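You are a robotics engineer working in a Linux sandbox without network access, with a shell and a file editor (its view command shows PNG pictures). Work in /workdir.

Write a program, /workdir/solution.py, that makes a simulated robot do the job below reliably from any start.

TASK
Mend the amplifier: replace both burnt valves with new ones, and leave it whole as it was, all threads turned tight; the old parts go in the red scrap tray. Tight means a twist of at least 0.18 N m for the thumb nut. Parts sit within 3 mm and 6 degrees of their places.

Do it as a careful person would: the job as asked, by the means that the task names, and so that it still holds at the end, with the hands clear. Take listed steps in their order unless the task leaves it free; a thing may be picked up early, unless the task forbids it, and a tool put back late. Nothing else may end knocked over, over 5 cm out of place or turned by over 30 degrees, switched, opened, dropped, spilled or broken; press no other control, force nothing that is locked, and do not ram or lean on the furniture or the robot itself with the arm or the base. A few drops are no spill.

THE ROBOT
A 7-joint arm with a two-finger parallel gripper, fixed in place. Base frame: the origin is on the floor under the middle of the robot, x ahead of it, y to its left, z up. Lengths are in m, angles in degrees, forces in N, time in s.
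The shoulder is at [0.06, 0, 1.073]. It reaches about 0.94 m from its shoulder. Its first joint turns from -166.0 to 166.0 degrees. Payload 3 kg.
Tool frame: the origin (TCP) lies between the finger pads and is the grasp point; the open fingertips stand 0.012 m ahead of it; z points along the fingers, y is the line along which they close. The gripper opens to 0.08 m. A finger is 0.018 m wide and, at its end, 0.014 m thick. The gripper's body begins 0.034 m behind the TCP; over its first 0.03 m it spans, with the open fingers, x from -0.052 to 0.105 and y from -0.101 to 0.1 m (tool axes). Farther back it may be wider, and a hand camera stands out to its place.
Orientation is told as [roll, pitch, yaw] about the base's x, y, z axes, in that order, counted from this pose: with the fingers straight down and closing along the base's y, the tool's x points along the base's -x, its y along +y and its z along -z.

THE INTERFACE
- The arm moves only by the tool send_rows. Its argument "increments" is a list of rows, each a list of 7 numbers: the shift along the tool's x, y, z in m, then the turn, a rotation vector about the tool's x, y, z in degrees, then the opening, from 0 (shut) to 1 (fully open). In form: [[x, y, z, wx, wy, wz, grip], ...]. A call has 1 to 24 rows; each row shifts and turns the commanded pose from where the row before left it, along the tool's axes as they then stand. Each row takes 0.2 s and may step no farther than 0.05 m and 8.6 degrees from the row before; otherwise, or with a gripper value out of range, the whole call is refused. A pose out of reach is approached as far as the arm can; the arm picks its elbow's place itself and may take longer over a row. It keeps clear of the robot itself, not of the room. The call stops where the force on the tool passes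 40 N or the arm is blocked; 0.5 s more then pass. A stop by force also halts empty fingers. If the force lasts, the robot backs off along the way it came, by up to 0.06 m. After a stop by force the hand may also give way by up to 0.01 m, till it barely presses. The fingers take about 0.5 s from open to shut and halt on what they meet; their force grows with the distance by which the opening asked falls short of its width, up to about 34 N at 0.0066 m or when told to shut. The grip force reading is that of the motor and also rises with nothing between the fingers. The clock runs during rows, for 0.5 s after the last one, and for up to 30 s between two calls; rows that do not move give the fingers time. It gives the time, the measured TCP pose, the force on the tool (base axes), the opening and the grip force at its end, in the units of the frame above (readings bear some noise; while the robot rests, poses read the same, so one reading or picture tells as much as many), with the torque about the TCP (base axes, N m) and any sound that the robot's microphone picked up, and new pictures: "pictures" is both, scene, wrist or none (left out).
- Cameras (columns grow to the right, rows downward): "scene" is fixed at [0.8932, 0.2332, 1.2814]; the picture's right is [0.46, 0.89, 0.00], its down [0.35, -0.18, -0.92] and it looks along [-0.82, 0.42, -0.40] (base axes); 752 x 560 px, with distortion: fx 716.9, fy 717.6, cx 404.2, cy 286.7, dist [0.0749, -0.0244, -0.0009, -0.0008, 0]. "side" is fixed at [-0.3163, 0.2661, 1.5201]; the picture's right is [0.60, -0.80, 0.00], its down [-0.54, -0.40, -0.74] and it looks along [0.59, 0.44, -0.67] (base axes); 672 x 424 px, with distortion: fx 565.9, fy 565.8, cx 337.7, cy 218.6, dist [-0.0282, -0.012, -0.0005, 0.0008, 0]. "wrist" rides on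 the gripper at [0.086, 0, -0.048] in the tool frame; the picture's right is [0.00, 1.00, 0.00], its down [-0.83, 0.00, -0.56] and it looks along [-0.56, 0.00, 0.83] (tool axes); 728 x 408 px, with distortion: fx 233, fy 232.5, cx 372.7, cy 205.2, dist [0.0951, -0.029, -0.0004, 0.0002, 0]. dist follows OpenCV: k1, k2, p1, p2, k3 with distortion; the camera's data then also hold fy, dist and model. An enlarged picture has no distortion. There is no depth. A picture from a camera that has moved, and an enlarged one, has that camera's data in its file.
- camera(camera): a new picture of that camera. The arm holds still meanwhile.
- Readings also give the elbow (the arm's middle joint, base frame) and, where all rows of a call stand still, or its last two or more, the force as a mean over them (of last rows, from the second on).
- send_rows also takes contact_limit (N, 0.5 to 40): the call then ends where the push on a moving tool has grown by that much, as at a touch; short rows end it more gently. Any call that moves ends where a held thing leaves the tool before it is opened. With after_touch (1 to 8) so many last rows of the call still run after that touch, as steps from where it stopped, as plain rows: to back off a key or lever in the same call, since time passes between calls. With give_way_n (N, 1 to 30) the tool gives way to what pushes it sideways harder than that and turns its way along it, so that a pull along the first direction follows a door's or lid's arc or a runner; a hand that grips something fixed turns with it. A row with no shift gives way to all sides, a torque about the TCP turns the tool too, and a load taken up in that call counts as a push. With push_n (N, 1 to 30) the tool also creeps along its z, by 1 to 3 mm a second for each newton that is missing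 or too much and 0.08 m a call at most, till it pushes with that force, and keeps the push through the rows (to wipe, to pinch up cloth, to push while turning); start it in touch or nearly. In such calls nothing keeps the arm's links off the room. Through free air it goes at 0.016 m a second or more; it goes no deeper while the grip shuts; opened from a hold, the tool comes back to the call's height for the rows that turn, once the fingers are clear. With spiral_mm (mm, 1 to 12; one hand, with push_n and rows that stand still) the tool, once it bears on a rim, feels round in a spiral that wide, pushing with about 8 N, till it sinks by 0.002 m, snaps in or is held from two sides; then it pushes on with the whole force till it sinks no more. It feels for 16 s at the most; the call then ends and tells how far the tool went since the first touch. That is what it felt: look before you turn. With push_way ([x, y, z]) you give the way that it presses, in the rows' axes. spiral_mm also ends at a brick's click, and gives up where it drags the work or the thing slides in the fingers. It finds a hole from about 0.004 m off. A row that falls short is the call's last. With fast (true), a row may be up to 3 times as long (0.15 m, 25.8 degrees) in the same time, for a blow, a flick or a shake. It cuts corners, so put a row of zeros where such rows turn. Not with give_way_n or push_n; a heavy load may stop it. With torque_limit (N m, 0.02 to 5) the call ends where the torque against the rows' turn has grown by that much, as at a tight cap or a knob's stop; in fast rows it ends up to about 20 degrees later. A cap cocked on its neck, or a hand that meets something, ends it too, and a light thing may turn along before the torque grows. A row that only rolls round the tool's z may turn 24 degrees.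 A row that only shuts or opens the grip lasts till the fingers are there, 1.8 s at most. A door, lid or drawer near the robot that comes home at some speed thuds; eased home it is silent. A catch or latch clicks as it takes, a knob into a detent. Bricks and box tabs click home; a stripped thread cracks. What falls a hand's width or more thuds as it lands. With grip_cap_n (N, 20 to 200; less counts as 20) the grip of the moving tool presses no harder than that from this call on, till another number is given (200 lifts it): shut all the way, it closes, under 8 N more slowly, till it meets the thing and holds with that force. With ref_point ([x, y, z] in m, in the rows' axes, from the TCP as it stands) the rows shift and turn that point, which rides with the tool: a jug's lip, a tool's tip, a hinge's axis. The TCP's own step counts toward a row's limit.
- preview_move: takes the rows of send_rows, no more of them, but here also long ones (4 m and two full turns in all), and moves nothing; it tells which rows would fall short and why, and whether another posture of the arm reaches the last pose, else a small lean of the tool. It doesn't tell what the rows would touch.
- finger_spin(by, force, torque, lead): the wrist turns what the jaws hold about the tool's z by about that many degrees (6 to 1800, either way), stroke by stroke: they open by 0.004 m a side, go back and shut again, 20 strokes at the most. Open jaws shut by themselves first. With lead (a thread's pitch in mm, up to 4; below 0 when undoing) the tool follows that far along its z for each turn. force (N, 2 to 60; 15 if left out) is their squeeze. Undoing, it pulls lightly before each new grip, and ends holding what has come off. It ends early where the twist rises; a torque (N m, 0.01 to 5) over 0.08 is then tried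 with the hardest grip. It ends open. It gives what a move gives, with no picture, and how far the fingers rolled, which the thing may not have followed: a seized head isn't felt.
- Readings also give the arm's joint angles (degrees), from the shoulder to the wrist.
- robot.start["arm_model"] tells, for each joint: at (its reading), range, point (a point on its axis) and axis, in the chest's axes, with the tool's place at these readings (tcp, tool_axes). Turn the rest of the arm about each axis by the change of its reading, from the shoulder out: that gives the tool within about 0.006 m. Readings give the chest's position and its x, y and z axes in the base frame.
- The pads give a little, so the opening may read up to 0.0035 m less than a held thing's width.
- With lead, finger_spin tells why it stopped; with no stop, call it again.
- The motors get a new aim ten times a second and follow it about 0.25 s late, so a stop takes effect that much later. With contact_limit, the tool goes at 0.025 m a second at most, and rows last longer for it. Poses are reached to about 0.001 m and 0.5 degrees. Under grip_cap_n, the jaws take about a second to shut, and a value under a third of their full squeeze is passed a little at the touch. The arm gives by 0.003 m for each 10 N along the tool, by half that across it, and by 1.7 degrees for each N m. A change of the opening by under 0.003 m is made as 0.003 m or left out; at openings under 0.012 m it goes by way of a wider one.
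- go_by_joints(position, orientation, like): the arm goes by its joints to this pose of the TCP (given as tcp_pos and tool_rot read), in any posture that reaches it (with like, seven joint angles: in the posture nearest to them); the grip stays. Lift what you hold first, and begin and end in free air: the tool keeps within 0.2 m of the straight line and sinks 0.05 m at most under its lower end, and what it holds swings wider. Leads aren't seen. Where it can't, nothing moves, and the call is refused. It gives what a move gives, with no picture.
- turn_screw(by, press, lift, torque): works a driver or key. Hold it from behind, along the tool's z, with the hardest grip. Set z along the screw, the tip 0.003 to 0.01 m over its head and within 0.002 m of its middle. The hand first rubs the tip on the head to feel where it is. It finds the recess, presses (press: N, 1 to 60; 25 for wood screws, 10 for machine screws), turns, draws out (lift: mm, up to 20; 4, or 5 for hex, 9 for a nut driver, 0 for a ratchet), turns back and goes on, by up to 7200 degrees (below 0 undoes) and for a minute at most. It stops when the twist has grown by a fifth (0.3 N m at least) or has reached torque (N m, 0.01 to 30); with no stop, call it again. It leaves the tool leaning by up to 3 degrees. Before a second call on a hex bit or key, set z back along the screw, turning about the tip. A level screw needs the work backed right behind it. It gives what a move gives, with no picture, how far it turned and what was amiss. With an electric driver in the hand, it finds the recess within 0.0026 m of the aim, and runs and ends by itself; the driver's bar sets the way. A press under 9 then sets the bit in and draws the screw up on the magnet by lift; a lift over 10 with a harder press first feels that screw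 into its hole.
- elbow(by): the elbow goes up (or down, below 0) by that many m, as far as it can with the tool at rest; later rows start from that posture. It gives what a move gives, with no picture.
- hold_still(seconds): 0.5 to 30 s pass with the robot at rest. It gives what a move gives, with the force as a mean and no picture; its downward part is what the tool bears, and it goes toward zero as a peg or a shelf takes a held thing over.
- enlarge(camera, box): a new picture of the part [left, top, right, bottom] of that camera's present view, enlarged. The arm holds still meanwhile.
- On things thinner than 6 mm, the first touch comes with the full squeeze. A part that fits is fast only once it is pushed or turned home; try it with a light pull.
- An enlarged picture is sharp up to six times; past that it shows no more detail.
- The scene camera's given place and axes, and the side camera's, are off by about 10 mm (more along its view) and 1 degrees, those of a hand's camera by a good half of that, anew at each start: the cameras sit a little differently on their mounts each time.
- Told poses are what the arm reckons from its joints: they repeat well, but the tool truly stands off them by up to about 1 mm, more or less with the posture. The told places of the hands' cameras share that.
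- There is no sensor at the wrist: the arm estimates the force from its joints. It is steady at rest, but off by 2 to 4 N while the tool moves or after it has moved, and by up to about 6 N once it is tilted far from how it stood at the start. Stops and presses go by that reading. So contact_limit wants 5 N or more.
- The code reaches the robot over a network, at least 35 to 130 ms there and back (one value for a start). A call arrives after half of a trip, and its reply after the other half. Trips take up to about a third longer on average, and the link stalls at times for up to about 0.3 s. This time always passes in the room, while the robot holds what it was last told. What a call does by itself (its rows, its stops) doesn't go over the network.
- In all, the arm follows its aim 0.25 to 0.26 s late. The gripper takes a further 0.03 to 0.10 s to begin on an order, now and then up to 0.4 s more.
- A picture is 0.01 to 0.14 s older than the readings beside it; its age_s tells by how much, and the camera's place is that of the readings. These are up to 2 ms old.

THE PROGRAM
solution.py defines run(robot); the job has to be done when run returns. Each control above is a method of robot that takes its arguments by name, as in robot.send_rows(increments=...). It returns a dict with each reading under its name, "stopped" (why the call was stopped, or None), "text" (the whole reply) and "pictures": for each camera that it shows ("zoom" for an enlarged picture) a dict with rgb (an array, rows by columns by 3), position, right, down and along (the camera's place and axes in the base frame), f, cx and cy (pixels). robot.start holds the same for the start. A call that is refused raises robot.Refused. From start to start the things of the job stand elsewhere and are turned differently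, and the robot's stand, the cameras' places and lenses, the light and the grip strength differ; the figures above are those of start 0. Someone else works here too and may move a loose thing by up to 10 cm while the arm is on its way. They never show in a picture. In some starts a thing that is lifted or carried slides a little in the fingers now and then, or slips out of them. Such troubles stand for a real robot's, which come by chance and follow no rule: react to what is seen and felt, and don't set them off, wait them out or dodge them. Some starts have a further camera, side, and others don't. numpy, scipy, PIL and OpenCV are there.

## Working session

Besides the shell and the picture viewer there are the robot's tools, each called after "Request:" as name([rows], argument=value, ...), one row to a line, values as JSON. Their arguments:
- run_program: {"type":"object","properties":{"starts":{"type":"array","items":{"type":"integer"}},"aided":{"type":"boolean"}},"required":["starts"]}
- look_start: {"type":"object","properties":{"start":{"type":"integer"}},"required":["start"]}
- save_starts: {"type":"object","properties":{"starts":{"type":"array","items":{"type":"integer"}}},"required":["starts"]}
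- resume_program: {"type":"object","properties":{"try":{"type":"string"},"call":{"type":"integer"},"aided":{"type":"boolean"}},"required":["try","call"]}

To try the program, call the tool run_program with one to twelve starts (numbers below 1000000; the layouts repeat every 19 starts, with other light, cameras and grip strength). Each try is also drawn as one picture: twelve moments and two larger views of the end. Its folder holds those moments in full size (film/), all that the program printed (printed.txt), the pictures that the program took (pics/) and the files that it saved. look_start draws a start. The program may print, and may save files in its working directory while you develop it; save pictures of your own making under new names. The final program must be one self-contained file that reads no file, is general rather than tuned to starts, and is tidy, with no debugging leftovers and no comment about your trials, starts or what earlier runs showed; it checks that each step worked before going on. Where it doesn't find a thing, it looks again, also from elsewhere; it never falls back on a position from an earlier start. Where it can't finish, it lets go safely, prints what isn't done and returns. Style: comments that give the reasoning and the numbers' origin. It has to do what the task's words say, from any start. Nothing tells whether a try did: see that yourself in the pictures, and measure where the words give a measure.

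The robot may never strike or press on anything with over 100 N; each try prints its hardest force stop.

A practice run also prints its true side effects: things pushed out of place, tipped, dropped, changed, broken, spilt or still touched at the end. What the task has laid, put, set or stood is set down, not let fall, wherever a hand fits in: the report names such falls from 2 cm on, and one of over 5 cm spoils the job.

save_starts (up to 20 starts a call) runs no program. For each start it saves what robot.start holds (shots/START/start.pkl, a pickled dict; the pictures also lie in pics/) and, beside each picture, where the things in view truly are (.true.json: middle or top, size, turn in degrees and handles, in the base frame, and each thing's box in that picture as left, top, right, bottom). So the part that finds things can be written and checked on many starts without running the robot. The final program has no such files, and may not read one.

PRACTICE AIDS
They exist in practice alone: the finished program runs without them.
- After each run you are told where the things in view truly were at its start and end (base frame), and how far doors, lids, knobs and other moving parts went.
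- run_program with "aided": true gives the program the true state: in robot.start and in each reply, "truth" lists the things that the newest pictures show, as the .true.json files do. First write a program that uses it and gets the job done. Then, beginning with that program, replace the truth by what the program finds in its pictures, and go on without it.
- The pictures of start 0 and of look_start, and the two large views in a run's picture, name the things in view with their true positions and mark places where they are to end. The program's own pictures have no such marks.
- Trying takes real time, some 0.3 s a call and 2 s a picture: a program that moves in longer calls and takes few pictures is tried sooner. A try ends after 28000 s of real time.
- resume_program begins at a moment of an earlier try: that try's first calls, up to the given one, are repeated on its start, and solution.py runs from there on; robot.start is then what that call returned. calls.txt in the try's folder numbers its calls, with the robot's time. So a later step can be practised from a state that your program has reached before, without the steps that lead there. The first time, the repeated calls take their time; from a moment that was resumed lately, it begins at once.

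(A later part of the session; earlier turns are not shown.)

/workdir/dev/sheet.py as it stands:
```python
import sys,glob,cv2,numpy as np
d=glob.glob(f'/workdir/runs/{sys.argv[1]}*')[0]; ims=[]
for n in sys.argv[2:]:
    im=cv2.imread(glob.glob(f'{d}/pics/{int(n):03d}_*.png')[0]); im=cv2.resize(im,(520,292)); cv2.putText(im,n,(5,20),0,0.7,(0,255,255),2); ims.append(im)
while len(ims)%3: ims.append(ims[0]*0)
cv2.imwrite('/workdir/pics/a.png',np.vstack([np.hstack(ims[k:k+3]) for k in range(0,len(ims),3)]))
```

Request:
run_program(starts=[612,613,614,615,616,617,618,624,625,626,627,628])

```text
start 612: the program ran to its end; ended at 881 s after 280 calls; force stops 0; side effects: none; picture: runs/052_start612/film.png
truly, at the start (base frame, m): retainer bar middle [0.527, 0.513, 0.874], turned -45.0 degrees; power valve middle [0.433, 0.475, 0.755], turned 170.0 degrees; power valve middle [0.83, 0.349, 0.755], turned -147.0 degrees; thumb nut middle [0.527, 0.513, 0.885], turned -45.0 degrees; burnt valve middle [0.5, 0.54, 0.829], turned -45.0 degrees; burnt valve middle [0.554, 0.486, 0.829], turned -45.0 degrees; red scrap tray top [0.628, 0.25, 0.744], turned 141.0 degrees
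truly, at the end (base frame, m): retainer bar middle [0.526, 0.513, 0.874], turned -45.0 degrees; power valve middle [0.553, 0.486, 0.829], turned -44.0 degrees; power valve middle [0.5, 0.539, 0.829], turned -46.0 degrees; thumb nut middle [0.526, 0.512, 0.885], turned -111.0 degrees; burnt valve middle [0.665, 0.222, 0.759], turned -47.0 degrees; burnt valve middle [0.6, 0.277, 0.76], turned -37.0 degrees; red scrap tray top [0.628, 0.25, 0.744], turned 141.0 degrees; scrap tray middle [0.628, 0.25, 0.756], turned -39.0 degrees; valve holder middle [0.758, 0.355, 0.752], turned -45.0 degrees; switch washer middle [0.735, 0.093, 0.756], turned -45.0 degrees; small pickup ring middle [0.804, 0.097, 0.757], turned 45.0 degrees; large pickup ring middle [0.852, 0.145, 0.757], turned 45.0 degrees; switch nut middle [0.772, 0.057, 0.758], turned -45.0 degrees; parts board middle [0.861, 0.153, 0.749], turned -45.0 degrees; bridge pickup middle [0.902, 0.194, 0.761], turned 45.0 degrees; switch tip middle [0.803, 0.025, 0.756], turned -45.0 degrees
The amplifier is mended.

start 613: the program ran to its end; ended at 873 s after 288 calls; force stops 0; side effects: none; picture: runs/052_start613/film.png
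truly, at the start (base frame, m): retainer bar middle [0.103, 0.654, 0.874], turned -45.0 degrees; power valve middle [0.431, 0.473, 0.755], turned -153.0 degrees; power valve middle [0.38, 0.535, 0.755], turned -4.0 degrees; thumb nut middle [0.103, 0.654, 0.885], turned -45.0 degrees; burnt valve middle [0.076, 0.681, 0.829], turned -45.0 degrees; burnt valve middle [0.129, 0.627, 0.829], turned -45.0 degrees; red scrap tray top [0.217, 0.366, 0.744], turned 140.0 degrees; valve holder middle [0.327, 0.498, 0.752], turned -45.0 degrees; scrap tray middle [0.217, 0.366, 0.756], turned -40.0 degrees; large pickup ring middle [0.428, 0.286, 0.757], turned 45.0 degrees; bridge pickup middle [0.477, 0.336, 0.761], turned 45.0 degrees; switch washer middle [0.311, 0.235, 0.756], turned -45.0 degrees; small pickup ring middle [0.38, 0.238, 0.757], turned 45.0 degrees; parts board middle [0.436, 0.295, 0.749], turned -45.0 degrees; leaflet middle [0.351, 0.725, 0.882], turned -45.0 degrees; neck pickup middle [0.523, 0.381, 0.761], turned 45.0 degrees
truly, at the end (base frame, m): retainer bar middle [0.102, 0.654, 0.874], turned -45.0 degrees; power valve middle [0.076, 0.681, 0.829], turned -45.0 degrees; power valve middle [0.129, 0.627, 0.829], turned -45.0 degrees; thumb nut middle [0.102, 0.654, 0.885], turned -80.0 degrees; burnt valve middle [0.191, 0.396, 0.76], turned 148.0 degrees; burnt valve middle [0.249, 0.336, 0.76], turned 4.0 degrees; red scrap tray top [0.217, 0.366, 0.744], turned 140.0 degrees; scrap tray middle [0.217, 0.366, 0.756], turned -40.0 degrees; switch washer middle [0.311, 0.235, 0.756], turned -45.0 degrees; valve holder middle [0.327, 0.498, 0.752], turned -45.0 degrees; small pickup ring middle [0.38, 0.238, 0.757], turned 45.0 degrees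; switch nut middle [0.348, 0.198, 0.758], turned -45.0 degrees; large pickup ring middle [0.428, 0.286, 0.757], turned 45.0 degrees; parts board middle [0.436, 0.295, 0.749], turned -45.0 degrees; switch tip middle [0.379, 0.167, 0.756], turned -45.0 degrees; bridge pickup middle [0.477, 0.336, 0.761], turned 45.0 degrees
The amplifier is mended.

start 614: the program ran to its end; ended at 951 s after 325 calls; force stops 0; side effects: none; picture: runs/052_start614/film.png
truly, at the start (base frame, m): retainer bar middle [0.244, 0.583, 0.874], turned -45.0 degrees; power valve middle [0.444, 0.376, 0.755], turned -141.0 degrees; power valve middle [0.6, 0.408, 0.755], turned 115.0 degrees; thumb nut middle [0.244, 0.583, 0.885], turned -45.0 degrees; burnt valve middle [0.217, 0.61, 0.829], turned -45.0 degrees; burnt valve middle [0.271, 0.556, 0.829], turned -45.0 degrees; red scrap tray top [0.372, 0.292, 0.744], turned 137.0 degrees; scrap tray middle [0.372, 0.292, 0.756], turned -43.0 degrees; amplifier chassis middle [0.269, 0.608, 0.815], turned -45.0 degrees; valve holder middle [0.475, 0.426, 0.752], turned -45.0 degrees; leaflet middle [0.474, 0.671, 0.882], turned -45.0 degrees
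truly, at the end (base frame, m): retainer bar middle [0.245, 0.583, 0.874], turned -45.0 degrees; power valve middle [0.271, 0.556, 0.829], turned -44.0 degrees; power valve middle [0.217, 0.61, 0.829], turned -45.0 degrees; thumb nut middle [0.244, 0.583, 0.885], turned -69.0 degrees; burnt valve middle [0.341, 0.293, 0.76], turned -135.0 degrees; burnt valve middle [0.398, 0.262, 0.76], turned 128.0 degrees; red scrap tray top [0.372, 0.292, 0.744], turned 137.0 degrees; scrap tray middle [0.372, 0.292, 0.756], turned -43.0 degrees; switch washer middle [0.453, 0.164, 0.756], turned -45.0 degrees; small pickup ring middle [0.521, 0.168, 0.757], turned 45.0 degrees; valve holder middle [0.475, 0.426, 0.752], turned -45.0 degrees; switch nut middle [0.489, 0.127, 0.758], turned -45.0 degrees; large pickup ring middle [0.569, 0.216, 0.757], turned 45.0 degrees; parts board middle [0.578, 0.224, 0.749], turned -45.0 degrees; switch tip middle [0.52, 0.096, 0.756], turned -45.0 degrees; bridge pickup middle [0.619, 0.265, 0.761], turned 45.0 degrees
new 1: it slipped out of the fingers
nut: it slipped out of the fingers
nut: it slipped out of the fingers
The amplifier is mended.

start 615: the program ran to its end; ended at 727 s after 221 calls; force stops 0; side effects: none; picture: runs/052_start615/film.png
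truly, at the start (base frame, m): retainer bar middle [0.315, 0.513, 0.874], turned -45.0 degrees; power valve middle [0.588, 0.299, 0.755], turned -63.0 degrees; power valve middle [0.555, 0.354, 0.793], turned -71.0 degrees; thumb nut middle [0.315, 0.513, 0.885], turned -45.0 degrees; burnt valve middle [0.288, 0.54, 0.829], turned -45.0 degrees; burnt valve middle [0.342, 0.486, 0.829], turned -45.0 degrees; red scrap tray top [0.44, 0.238, 0.744], turned 141.0 degrees; scrap tray middle [0.44, 0.238, 0.756], turned -39.0 degrees; switch washer middle [0.523, 0.093, 0.756], turned -45.0 degrees; valve holder middle [0.544, 0.386, 0.752], turned -71.0 degrees; small pickup ring middle [0.592, 0.097, 0.757], turned 45.0 degrees; switch nut middle [0.56, 0.057, 0.758], turned -45.0 degrees; large pickup ring middle [0.64, 0.145, 0.757], turned 45.0 degrees; leaflet middle [0.583, 0.566, 0.882], turned -46.0 degrees; parts board middle [0.648, 0.153, 0.749], turned -45.0 degrees; bridge pickup middle [0.689, 0.194, 0.761], turned 45.0 degrees
truly, at the end (base frame, m): retainer bar middle [0.314, 0.513, 0.874], turned -45.0 degrees; power valve middle [0.342, 0.486, 0.829], turned -45.0 degrees; power valve middle [0.288, 0.539, 0.829], turned -45.0 degrees; thumb nut middle [0.315, 0.513, 0.885], turned -85.0 degrees; burnt valve middle [0.413, 0.235, 0.76], turned -131.0 degrees; burnt valve middle [0.471, 0.213, 0.76], turned 132.0 degrees; red scrap tray top [0.44, 0.238, 0.744], turned 141.0 degrees; scrap tray middle [0.44, 0.238, 0.756], turned -39.0 degrees; switch washer middle [0.523, 0.093, 0.756], turned -45.0 degrees; valve holder middle [0.544, 0.386, 0.752], turned -71.0 degrees; small pickup ring middle [0.592, 0.097, 0.757], turned 45.0 degrees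; switch nut middle [0.56, 0.057, 0.758], turned -45.0 degrees; large pickup ring middle [0.64, 0.145, 0.757], turned 45.0 degrees; parts board middle [0.648, 0.153, 0.749], turned -45.0 degrees; bridge pickup middle [0.689, 0.194, 0.761], turned 45.0 degrees; switch tip middle [0.591, 0.025, 0.756], turned -45.0 degrees
The amplifier is mended.

start 616: the program ran to its end; ended at 871 s after 277 calls; force stops 0; side effects: none; picture: runs/052_start616/film.png
truly, at the start (base frame, m): retainer bar middle [0.492, 0.548, 0.874], turned -45.0 degrees; power valve middle [0.735, 0.332, 0.755], turned 45.0 degrees; power valve middle [0.807, 0.353, 0.755], turned -171.0 degrees; thumb nut middle [0.491, 0.548, 0.885], turned -45.0 degrees; burnt valve middle [0.465, 0.575, 0.829], turned -45.0 degrees; burnt valve middle [0.518, 0.521, 0.829], turned -45.0 degrees; red scrap tray top [0.614, 0.275, 0.744], turned 129.0 degrees
truly, at the end (base frame, m): retainer bar middle [0.491, 0.548, 0.874], turned -45.0 degrees; power valve middle [0.464, 0.575, 0.829], turned -44.0 degrees; power valve middle [0.518, 0.521, 0.829], turned -44.0 degrees; thumb nut middle [0.491, 0.548, 0.885], turned -101.0 degrees; burnt valve middle [0.643, 0.247, 0.76], turned -53.0 degrees; burnt valve middle [0.591, 0.31, 0.76], turned -4.0 degrees; red scrap tray top [0.614, 0.275, 0.744], turned 129.0 degrees; scrap tray middle [0.614, 0.275, 0.756], turned -51.0 degrees; switch washer middle [0.689, 0.154, 0.756], turned -47.0 degrees; small pickup ring middle [0.758, 0.156, 0.757], turned 43.0 degrees; switch nut middle [0.725, 0.117, 0.758], turned -47.0 degrees; valve holder middle [0.719, 0.415, 0.752], turned -47.0 degrees; large pickup ring middle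 [0.807, 0.203, 0.757], turned 43.0 degrees; parts board middle [0.816, 0.211, 0.749], turned -47.0 degrees; switch tip middle [0.755, 0.085, 0.756], turned -47.0 degrees; bridge pickup middle [0.858, 0.251, 0.761], turned 43.0 degrees
The amplifier is mended.

start 617: the program ran to its end; ended at 922 s after 307 calls; force stops 0; side effects: none; picture: runs/052_start617/film.png
truly, at the start (base frame, m): retainer bar middle [0.103, 0.654, 0.874], turned -45.0 degrees; power valve middle [0.427, 0.496, 0.755], turned -153.0 degrees; power valve middle [0.321, 0.445, 0.755], turned -118.0 degrees; thumb nut middle [0.103, 0.654, 0.885], turned -45.0 degrees; burnt valve middle [0.076, 0.681, 0.829], turned -45.0 degrees; burnt valve middle [0.129, 0.627, 0.829], turned -45.0 degrees; red scrap tray top [0.227, 0.369, 0.744], turned 140.0 degrees; valve holder middle [0.355, 0.502, 0.752], turned -47.0 degrees; scrap tray middle [0.227, 0.369, 0.756], turned -40.0 degrees; leaflet middle [0.309, 0.76, 0.882], turned -46.0 degrees; bridge pickup middle [0.477, 0.336, 0.761], turned 45.0 degrees; large pickup ring middle [0.428, 0.286, 0.757], turned 45.0 degrees; neck pickup middle [0.523, 0.381, 0.761], turned 45.0 degrees; parts board middle [0.436, 0.295, 0.749], turned -45.0 degrees; switch washer middle [0.311, 0.235, 0.756], turned -45.0 degrees; small pickup ring middle [0.38, 0.238, 0.757], turned 45.0 degrees
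truly, at the end (base frame, m): retainer bar middle [0.103, 0.654, 0.874], turned -45.0 degrees; power valve middle [0.076, 0.681, 0.829], turned -46.0 degrees; power valve middle [0.129, 0.627, 0.829], turned -43.0 degrees; thumb nut middle [0.103, 0.654, 0.885], turned -101.0 degrees; burnt valve middle [0.204, 0.401, 0.76], turned -43.0 degrees; burnt valve middle [0.26, 0.343, 0.76], turned 104.0 degrees; red scrap tray top [0.227, 0.369, 0.744], turned 140.0 degrees; scrap tray middle [0.227, 0.369, 0.756], turned -40.0 degrees; switch washer middle [0.311, 0.235, 0.756], turned -45.0 degrees; valve holder middle [0.355, 0.502, 0.752], turned -47.0 degrees; small pickup ring middle [0.38, 0.238, 0.757], turned 45.0 degrees; switch nut middle [0.348, 0.198, 0.758], turned -45.0 degrees; large pickup ring middle [0.428, 0.286, 0.757], turned 45.0 degrees; parts board middle [0.436, 0.295, 0.749], turned -45.0 degrees; switch tip middle [0.379, 0.167, 0.756], turned -45.0 degrees; bridge pickup middle [0.477, 0.336, 0.761], turned 45.0 degrees
new 0: it slipped out of the fingers
The amplifier is mended.

start 618: the program ran to its end; ended at 787 s after 307 calls; force stops 0; side effects: none; picture: runs/052_start618/film.png
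truly, at the start (base frame, m): retainer bar middle [0.685, 0.34, 0.874], turned -90.0 degrees; power valve middle [0.789, 0.105, 0.755], turned -9.0 degrees; power valve middle [0.73, 0.016, 0.755], turned -94.0 degrees; thumb nut middle [0.685, 0.34, 0.885], turned -90.0 degrees; burnt valve middle [0.685, 0.378, 0.829], turned -90.0 degrees; burnt valve middle [0.685, 0.302, 0.829], turned -90.0 degrees; red scrap tray top [0.581, 0.05, 0.744], turned 91.0 degrees; switch tip middle [0.536, -0.2, 0.756], turned -90.0 degrees; switch nut middle [0.536, -0.156, 0.758], turned -90.0 degrees; switch washer middle [0.536, -0.104, 0.756], turned -90.0 degrees; small pickup ring middle [0.587, -0.15, 0.757], turned 0.0 degrees
truly, at the end (base frame, m): retainer bar middle [0.51, 0.445, 0.744], turned -90.0 degrees; power valve middle [0.696, 0.09, 0.78], turned 169.0 degrees; power valve middle [0.685, 0.378, 0.829], turned -90.0 degrees; thumb nut middle [0.57, 0.386, 0.747], turned -159.0 degrees; burnt valve middle [0.562, 0.07, 0.76], turned -179.0 degrees; burnt valve middle [0.584, 0.011, 0.76], turned 82.0 degrees; red scrap tray top [0.581, 0.05, 0.744], turned 91.0 degrees; amplifier chassis middle [0.72, 0.34, 0.815], turned -90.0 degrees; leaflet middle [0.916, 0.213, 0.882], turned -90.0 degrees; valve holder middle [0.698, 0.11, 0.752], turned -92.0 degrees; duster middle [0.811, 0.697, 0.757], its own corners [[0.745, 0.756, 0.741], [0.725, 0.689, 0.75], [0.925, 0.678, 0.741], [0.855, 0.77, 0.742]], 26% lying open; scrap tray middle [0.581, 0.05, 0.756], turned -89.0 degrees
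holder: new 1 does not go into it
Giving up: new 1 was not found.
Not done: new 1 is not plugged in; the bar is not on; the nut is not back on tight

start 624: the program ran to its end; ended at 410 s after 110 calls; force stops 0; side effects: none; picture: runs/052_start624/film.png
truly, at the start (base frame, m): retainer bar middle [0.456, 0.513, 0.874], turned -45.0 degrees; power valve middle [0.676, 0.294, 0.755], turned -146.0 degrees; power valve middle [0.757, 0.295, 0.755], turned -4.0 degrees; thumb nut middle [0.456, 0.513, 0.885], turned -45.0 degrees; burnt valve middle [0.429, 0.54, 0.829], turned -45.0 degrees; burnt valve middle [0.483, 0.486, 0.829], turned -45.0 degrees; red scrap tray top [0.573, 0.239, 0.744], turned 126.0 degrees; switch washer middle [0.655, 0.112, 0.756], turned -46.0 degrees; switch nut middle [0.69, 0.075, 0.758], turned -46.0 degrees; switch tip middle [0.721, 0.043, 0.756], turned -46.0 degrees; scrap tray middle [0.573, 0.239, 0.756], turned -54.0 degrees; small pickup ring middle [0.723, 0.114, 0.757], turned 44.0 degrees
truly, at the end (base frame, m): retainer bar middle [0.269, 0.473, 0.744], turned -45.0 degrees; power valve middle [0.676, 0.294, 0.755], turned -146.0 degrees; power valve middle [0.757, 0.295, 0.755], turned -4.0 degrees; thumb nut middle [0.428, 0.463, 0.747], turned 176.0 degrees; burnt valve middle [0.594, 0.203, 0.76], turned -55.0 degrees; burnt valve middle [0.549, 0.268, 0.76], turned -7.0 degrees; red scrap tray top [0.573, 0.239, 0.744], turned 126.0 degrees; scrap tray middle [0.573, 0.239, 0.756], turned -54.0 degrees; switch washer middle [0.655, 0.112, 0.756], turned -46.0 degrees; valve holder middle [0.683, 0.373, 0.752], turned -46.0 degrees; small pickup ring middle [0.723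, 0.114, 0.757], turned 44.0 degrees; switch nut middle [0.69, 0.075, 0.758], turned -46.0 degrees; large pickup ring middle [0.772, 0.161, 0.757], turned 44.0 degrees; parts board middle [0.781, 0.17, 0.749], turned -46.0 degrees; switch tip middle [0.721, 0.043, 0.756], turned -46.0 degrees; bridge pickup middle [0.823, 0.21, 0.761], turned 44.0 degrees
nut: it slipped out of the fingers
Giving up: the hand has no room for the next step.
Not done: new 0 is not plugged in; new 1 is not plugged in; the bar is not on; the nut is not back on tight

start 625: the program ran to its end; ended at 862 s after 272 calls; force stops 1, the hardest at 40 N; side effects: none; picture: runs/052_start625/film.png
truly, at the start (base frame, m): retainer bar middle [0.244, 0.513, 0.874], turned -45.0 degrees; power valve middle [0.547, 0.352, 0.756], turned -159.0 degrees; power valve middle [0.533, 0.286, 0.756], turned 107.0 degrees; thumb nut middle [0.244, 0.513, 0.885], turned -45.0 degrees; burnt valve middle [0.217, 0.54, 0.829], turned -45.0 degrees; burnt valve middle [0.271, 0.486, 0.829], turned -45.0 degrees; red scrap tray top [0.362, 0.249, 0.744], turned 148.0 degrees; scrap tray middle [0.362, 0.249, 0.756], turned -32.0 degrees; switch washer middle [0.453, 0.093, 0.756], turned -45.0 degrees; small pickup ring middle [0.521, 0.097, 0.757], turned 45.0 degrees; valve holder middle [0.47, 0.347, 0.752], turned -46.0 degrees; switch nut middle [0.489, 0.057, 0.758], turned -45.0 degrees; large pickup ring middle [0.569, 0.145, 0.757], turned 45.0 degrees; parts board middle [0.578, 0.153, 0.749], turned -45.0 degrees; bridge pickup middle [0.619, 0.194, 0.761], turned 45.0 degrees; switch tip middle [0.52, 0.025, 0.756], turned -45.0 degrees
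truly, at the end (base frame, m): retainer bar middle [0.244, 0.513, 0.874], turned -45.0 degrees; power valve middle [0.217, 0.539, 0.829], turned -45.0 degrees; power valve middle [0.27, 0.485, 0.829], turned -45.0 degrees; thumb nut middle [0.244, 0.512, 0.885], turned -145.0 degrees; burnt valve middle [0.335, 0.241, 0.76], turned -125.0 degrees; burnt valve middle [0.398, 0.224, 0.76], turned 87.0 degrees; red scrap tray top [0.362, 0.249, 0.744], turned 148.0 degrees; scrap tray middle [0.362, 0.249, 0.756], turned -32.0 degrees; valve holder middle [0.47, 0.346, 0.752], turned -46.0 degrees; switch washer middle [0.453, 0.093, 0.756], turned -45.0 degrees; small pickup ring middle [0.521, 0.097, 0.757], turned 45.0 degrees; switch nut middle [0.489, 0.057, 0.758], turned -45.0 degrees; large pickup ring middle [0.569, 0.145, 0.757], turned 45.0 degrees; parts board middle [0.578, 0.153, 0.749], turned -45.0 degrees; bridge pickup middle [0.619, 0.194, 0.761], turned 45.0 degrees; switch tip middle [0.52, 0.025, 0.756], turned -45.0 degrees
The amplifier is mended.

start 626: the program ran to its end; ended at 954 s after 295 calls; force stops 0; side effects: none; picture: runs/052_start626/film.png
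truly, at the start (base frame, m): retainer bar middle [0.562, 0.548, 0.874], turned -45.0 degrees; power valve middle [0.819, 0.386, 0.756], turned -159.0 degrees; power valve middle [0.546, 0.44, 0.755], turned -64.0 degrees; thumb nut middle [0.562, 0.548, 0.885], turned -45.0 degrees; burnt valve middle [0.535, 0.575, 0.829], turned -45.0 degrees; burnt valve middle [0.589, 0.521, 0.829], turned -45.0 degrees; red scrap tray top [0.704, 0.261, 0.744], turned 138.0 degrees
truly, at the end (base frame, m): retainer bar middle [0.562, 0.548, 0.874], turned -45.0 degrees; power valve middle [0.535, 0.575, 0.829], turned -46.0 degrees; power valve middle [0.589, 0.521, 0.829], turned -44.0 degrees; thumb nut middle [0.562, 0.548, 0.885], turned -72.0 degrees; burnt valve middle [0.672, 0.262, 0.76], turned 46.0 degrees; burnt valve middle [0.737, 0.259, 0.76], turned -130.0 degrees; red scrap tray top [0.704, 0.261, 0.744], turned 138.0 degrees; scrap tray middle [0.704, 0.261, 0.756], turned -42.0 degrees; valve holder middle [0.816, 0.328, 0.752], turned -40.0 degrees; switch washer middle [0.771, 0.129, 0.756], turned -45.0 degrees; small pickup ring middle [0.839, 0.132, 0.757], turned 45.0 degrees; large pickup ring middle [0.887, 0.18, 0.757], turned 45.0 degrees; parts board middle [0.896, 0.189, 0.749], turned -45.0 degrees; switch nut middle [0.808, 0.092, 0.758], turned -45.0 degrees; bridge pickup middle [0.937, 0.23, 0.761], turned 45.0 degrees; switch tip middle [0.839, 0.061, 0.756], turned -45.0 degrees
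new 0: it slipped out of the fingers
The amplifier is mended.

start 627: the program ran to its end; ended at 963 s after 310 calls; force stops 0; side effects: none; picture: runs/052_start627/film.png
truly, at the start (base frame, m): retainer bar middle [0.06, 0.685, 0.874], turned 0.0 degrees; power valve middle [0.316, 0.687, 0.755], turned 76.0 degrees; power valve middle [0.37, 0.802, 0.755], turned 82.0 degrees; thumb nut middle [0.06, 0.685, 0.885], turned 0.0 degrees; burnt valve middle [0.022, 0.685, 0.829], turned 0.0 degrees; burnt valve middle [0.098, 0.685, 0.829], turned 0.0 degrees; red scrap tray top [0.327, 0.574, 0.744], turned 173.0 degrees; switch washer middle [0.504, 0.536, 0.756], turned 0.0 degrees
truly, at the end (base frame, m): retainer bar middle [0.061, 0.685, 0.874], turned 0.0 degrees; power valve middle [0.098, 0.685, 0.829], turned 1.0 degrees; power valve middle [0.022, 0.685, 0.829], turned 0.0 degrees; thumb nut middle [0.06, 0.685, 0.885], turned -41.0 degrees; burnt valve middle [0.367, 0.561, 0.76], turned -9.0 degrees; burnt valve middle [0.286, 0.582, 0.76], turned 39.0 degrees; red scrap tray top [0.327, 0.574, 0.744], turned 173.0 degrees; scrap tray middle [0.327, 0.574, 0.756], turned -7.0 degrees; valve holder middle [0.347, 0.724, 0.752], turned -1.0 degrees; switch washer middle [0.504, 0.536, 0.756], turned 0.0 degrees; small pickup ring middle [0.55, 0.587, 0.757], turned 90.0 degrees; switch nut middle [0.556, 0.536, 0.758], turned 0.0 degrees; large pickup ring middle [0.55, 0.655, 0.757], turned 90.0 degrees; parts board middle [0.55, 0.667, 0.749], turned 0.0 degrees; amplifier chassis middle [0.06, 0.72, 0.815], turned 0.0 degrees; bridge pickup middle [0.55, 0.725, 0.761], turned 90.0 degrees
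The amplifier is mended.

start 628: the program ran to its end; ended at 1027 s after 345 calls; force stops 0; side effects: none; picture: runs/052_start628/film.png
truly, at the start (base frame, m): retainer bar middle [0.562, 0.477, 0.874], turned -45.0 degrees; power valve middle [0.88, 0.284, 0.755], turned 129.0 degrees; power valve middle [0.796, 0.255, 0.755], turned 36.0 degrees; thumb nut middle [0.562, 0.477, 0.885], turned -45.0 degrees; burnt valve middle [0.535, 0.504, 0.829], turned -45.0 degrees; burnt valve middle [0.589, 0.45, 0.829], turned -45.0 degrees; red scrap tray top [0.693, 0.179, 0.744], turned 140.0 degrees; amplifier chassis middle [0.587, 0.502, 0.815], turned -45.0 degrees
truly, at the end (base frame, m): retainer bar middle [0.562, 0.477, 0.874], turned 135.0 degrees; power valve middle [0.535, 0.504, 0.829], turned -44.0 degrees; power valve middle [0.589, 0.45, 0.829], turned -46.0 degrees; thumb nut middle [0.562, 0.477, 0.885], turned 127.0 degrees; burnt valve middle [0.722, 0.149, 0.76], turned -42.0 degrees; burnt valve middle [0.667, 0.211, 0.76], turned -39.0 degrees; red scrap tray top [0.693, 0.178, 0.744], turned 140.0 degrees; scrap tray middle [0.693, 0.178, 0.756], turned -40.0 degrees; switch washer middle [0.771, 0.058, 0.756], turned -45.0 degrees; small pickup ring middle [0.839, 0.062, 0.757], turned 45.0 degrees; large pickup ring middle [0.887, 0.11, 0.757], turned 45.0 degrees; switch nut middle [0.808, 0.021, 0.758], turned -45.0 degrees; valve holder middle [0.791, 0.346, 0.752], turned -59.0 degrees; parts board middle [0.896, 0.118, 0.749], turned -45.0 degrees; bridge pickup middle [0.937, 0.159, 0.761], turned 45.0 degrees; switch tip middle [0.839, -0.01, 0.756], turned -45.0 degrees
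amp: the bar does not go down onto its post
bar: it slipped out of the fingers
nut: the jaws did not shut to its width
The amplifier is mended.
```

View /workdir/runs/052_start618/film.png

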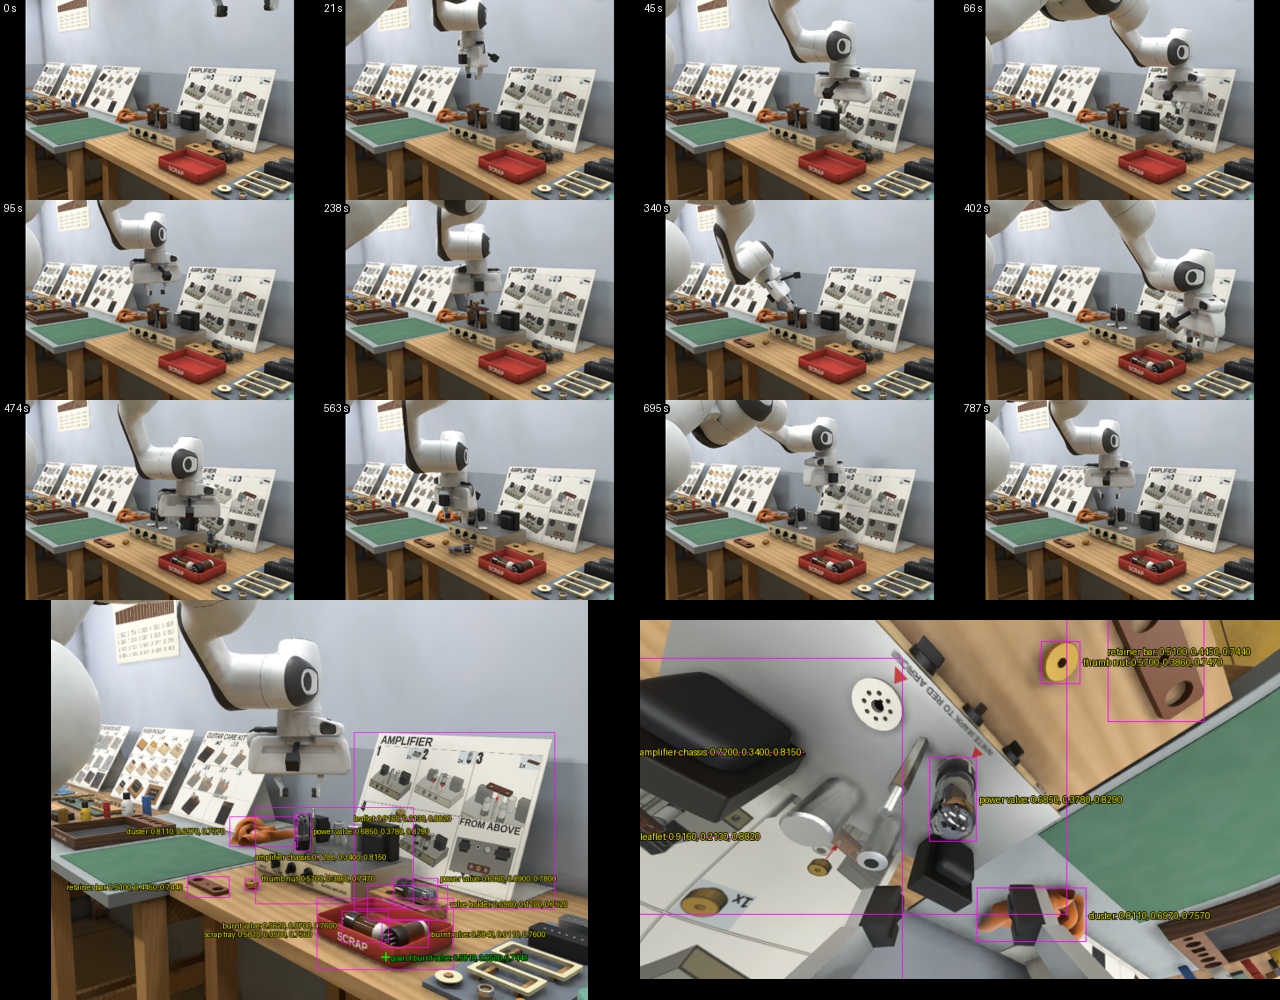

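View /workdir/runs/052_start624/film.png

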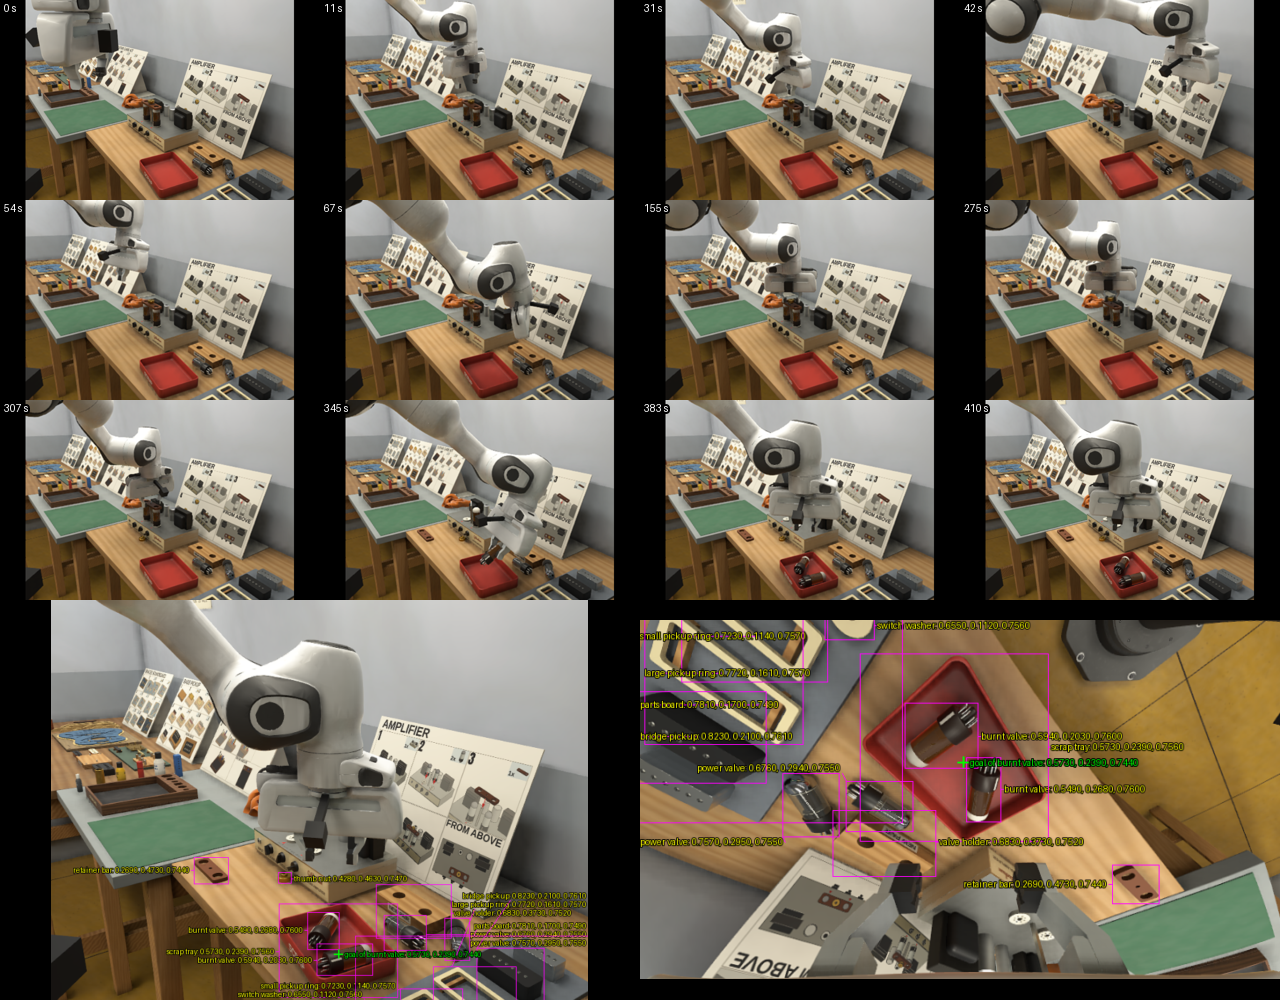

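```bash
cd /workdir/runs; for s in 618 624; do ls 052_start$s/pics/*.png | xargs -n1 basename | cut -c1-3 | tr '\n' ' '; echo; done; sed -n 100,215p 052_start618/calls.txt | awk '{printf "%s:%s:%s ",$1,$2,substr($4,1,4)}'
```

```text
000 000 000 002 005 007 009 012 014 018 028 030 033 035 037 039 042 044 047 049 052 056 060 063 087 089 091 102 104 107 112 113 119 121 127 128 133 136 147 149 151 154 164 166 168 170 173 175 180 181 198 208 210 213 216 228 230 237 239 241 243 245 247 249 251 253 255 257 259 261 263 265 269 271 274 276 278 280 282 285 288 290 292 294 296 298 300 302 304 306 310 312 314 316 318 320 323 325 327 329 332 334 336 338 341 
000 000 000 002 005 007 010 012 015 018 028 030 032 035 037 039 042 044 047 049 052 054 056 059 079 082 084 086 097 100 102 109 110 115 117 123 124 130 
100:366.7:enla 101:371.3:send 102:372.2:send 103:373.6:send 104:378.7:send 105:378.8:enla 106:379.0:enla 107:383.8:send 108:384.8:send 109:386.1:send 110:387.9:send 111:388.0:enla 112:402.5:send 113:402.6:enla 114:407.0:send 115:407.9:send 116:409.3:send 117:414.8:send 118:416.3:send 119:421.3:send 120:422.3:send 121:423.6:send 122:424.9:send 123:425.0:enla 124:426.8:send 125:426.9:enla 126:429.3:send 127:429.4:enla 128:443.0:send 129:445.2:send 130:445.2:enla 131:449.7:send 132:450.6:send 133:452.0:send 134:456.4:send 135:461.5:send 136:462.4:send 137:463.8:send 138:467.3:send 139:467.4:enla 140:469.4:send 141:469.5:enla 142:470.9:send 143:471.0:enla 144:472.4:send 145:472.4:enla 146:474.4:send 147:474.5:enla 148:478.2:send 149:478.3:enla 150:482.7:send 151:483.6:send 152:485.0:send 153:490.1:send 154:490.2:enla 155:490.4:enla 156:494.4:send 157:495.1:send 158:496.9:send 159:497.7:send 160:499.4:send 161:517.1:send 162:517.9:send 163:518.7:send 164:519.4:send 165:520.1:send 166:521.3:send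 167:523.1:send 168:524.5:send 169:532.4:send 170:532.5:enla 171:536.9:send 172:538.4:send 173:539.7:send 174:545.3:send 175:548.8:send 176:553.6:send 177:554.5:send 178:555.9:send 179:557.5:send 180:557.6:enla 181:560.0:send 182:560.1:enla 183:562.6:send 184:562.6:enla 185:574.9:send 186:576.8:send 187:576.9:enla 188:581.5:send 189:582.4:send 190:583.8:send 191:588.2:send 192:592.4:send 193:593.2:send 194:594.8:send 195:602.4:send 196:603.7:send 197:607.3:send 198:607.4:enla 199:609.4:send 200:609.5:enla 201:614.1:send 202:619.5:send 203:620.2:send 204:621.5:send 205:625.8:send 206:625.8:enla 207:627.9:send 208:627.9:enla 209:629.4:send 210:629.5:enla 211:630.7:send 212:630.8:enla 213:632.3:send 214:632.3:enla 215:633.6:send 
```

```bash
cd /workdir/dev; python3 sheet.py 052_start618 198 208 210 216 228 230 237 239 241 243 245 247; cp ../pics/a.png ../pics/b.png; python3 sheet.py 052_start624 079 082 084 086 097 130; sed -n 58,72p ../runs/052_start624/calls.txt | tr '\n' ';'
```

```text
58 276.1 s send_rows;59 276.9 s send_rows;60 278.4 s send_rows;61 279.2 s send_rows;62 284.7 s send_rows;63 286.8 s send_rows;64 286.8 s enlarge;65 290.3 s send_rows;66 290.4 s enlarge;67 293.4 s send_rows;68 293.6 s enlarge;69 302.4 s send_rows;70 302.5 s enlarge;71 307.1 s send_rows;72 308.1 s send_rows;
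```

View /workdir/pics/b.png

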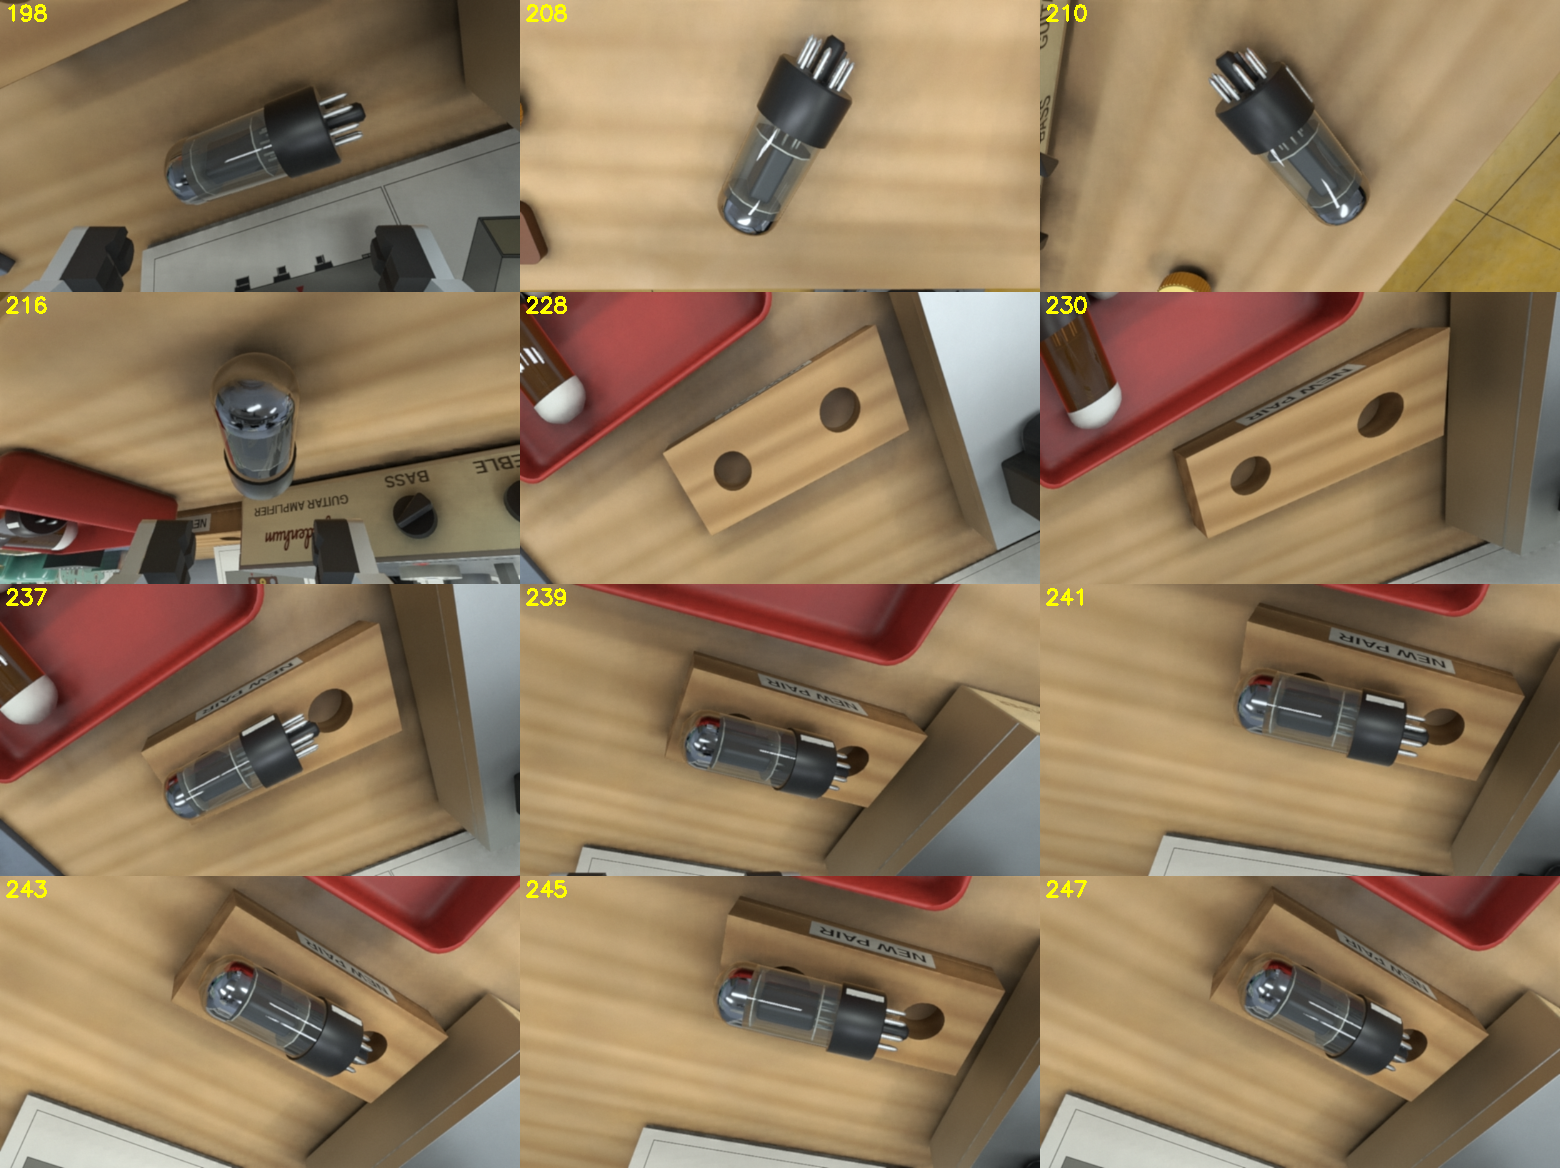

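View /workdir/pics/a.png

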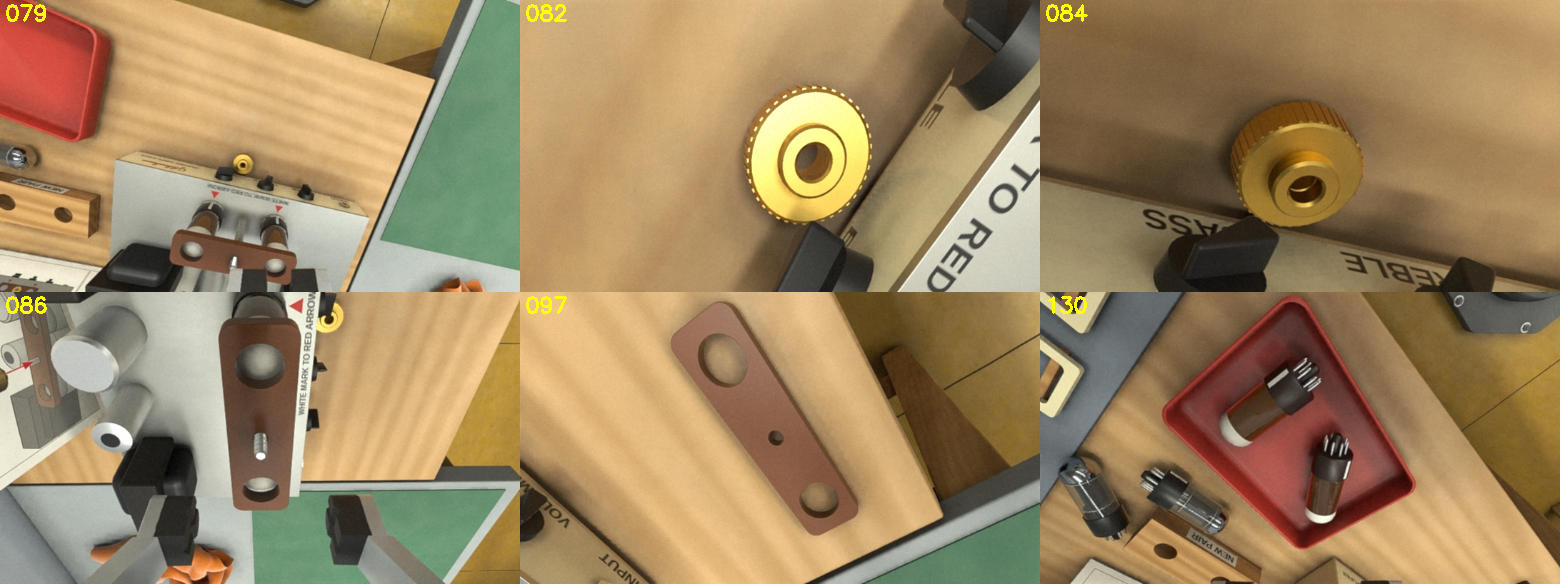

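```bash
cd /workdir/dev; ls ../runs/052_start628/pics/*.png | xargs -n1 basename | cut -c1-3 | tail -42 | tr '\n' ' '; echo; cat t101.py; cat mk; wc -l mock.py; ls -t t*.py | head -20 | tr '\n' ' '; grep -l "nut" t9*.py t10*.py
```

```text
183 189 190 204 214 216 218 222 232 236 238 240 242 244 249 250 264 269 275 280 282 284 286 288 290 296 298 300 310 312 314 325 327 329 334 340 342 344 346 348 353 385 
from mock import *
# a new valve dropped somewhere while the other is plugged in: what does the planner do?
Mock.allow_for_slide=lambda self:False
def case(i,xy,yaw,level=0.0,other='plugged'):
    def change(j):
        s=j.survey
        def survey():
            s(); f=j.scene.frame; P=j.scene.poses
            P['nut']=resting('nut',place(f,[-0.05,-0.115,0]),np.eye(3))
            P['bar']=resting('bar',place(f,[0.03,-0.17,0]),f[1])
            for k,n in enumerate(OLD): P[n]=resting('old',place(P['tray'],[0,0.05*k-0.025,TRAY_FLOOR]),P['tray'][1]@LYING)
            P['new 1']=j.sockets()[0]; j.plugged.add('new 1'); del P['new 0']
            pose=resting('new',place(f,[*xy,level]),f[1]@rot_z(yaw)@rot_y(92))
            if nearest(j.scene.solids('bench'),place(pose,VALVE_SKIN)+0.001*UP).min()<-0.0005: raise GiveUp('invalid')
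            P['new 0']=pose
        j.survey=survey
        adv=j.advance
        def advance(steps):
            if standing(j.scene.poses['new 0']): raise GiveUp('recovered')
            adv(steps)
        j.advance=advance
    print(np.round(np.multiply(xy,1000)),yaw,level,end=': '); mock(i,change); 
    if any(l.startswith('DRAG ') for l in LOG): print('   ',[' '.join(l.split()[3:6]+l.split()[9:12]) for l in LOG if l.startswith('DRAG ')])
if __name__=='__main__':
  for a in sys.argv[1:]:
    i,x,y,yaw,*lv=map(float,a.split(',')); case(int(i),(x/1000,y/1000),yaw,DECK if lv else 0.0)
#!/bin/bash
# mk SCRIPT args... : run on two cores, args dealt alternately
export OMP_NUM_THREADS=1 OPENBLAS_NUM_THREADS=1; s=$1; shift; a=(); b=(); k=0
for x in "$@"; do if ((k++%2)); then b+=($x); else a+=($x); fi; done
python3 $s "${a[@]}" > /tmp/m0.txt 2>&1 & python3 $s "${b[@]}" > /tmp/m1.txt 2>&1; wait; cat /tmp/m0.txt /tmp/m1.txt
92 mock.py
t113.py t112.py t110.py t111.py t116.py t115.py t114.py t101.py t100.py t99.py t98.py t97.py t96.py t95.py t94.py t93.py t92.py t90.py t91.py t89.py t101.py
```

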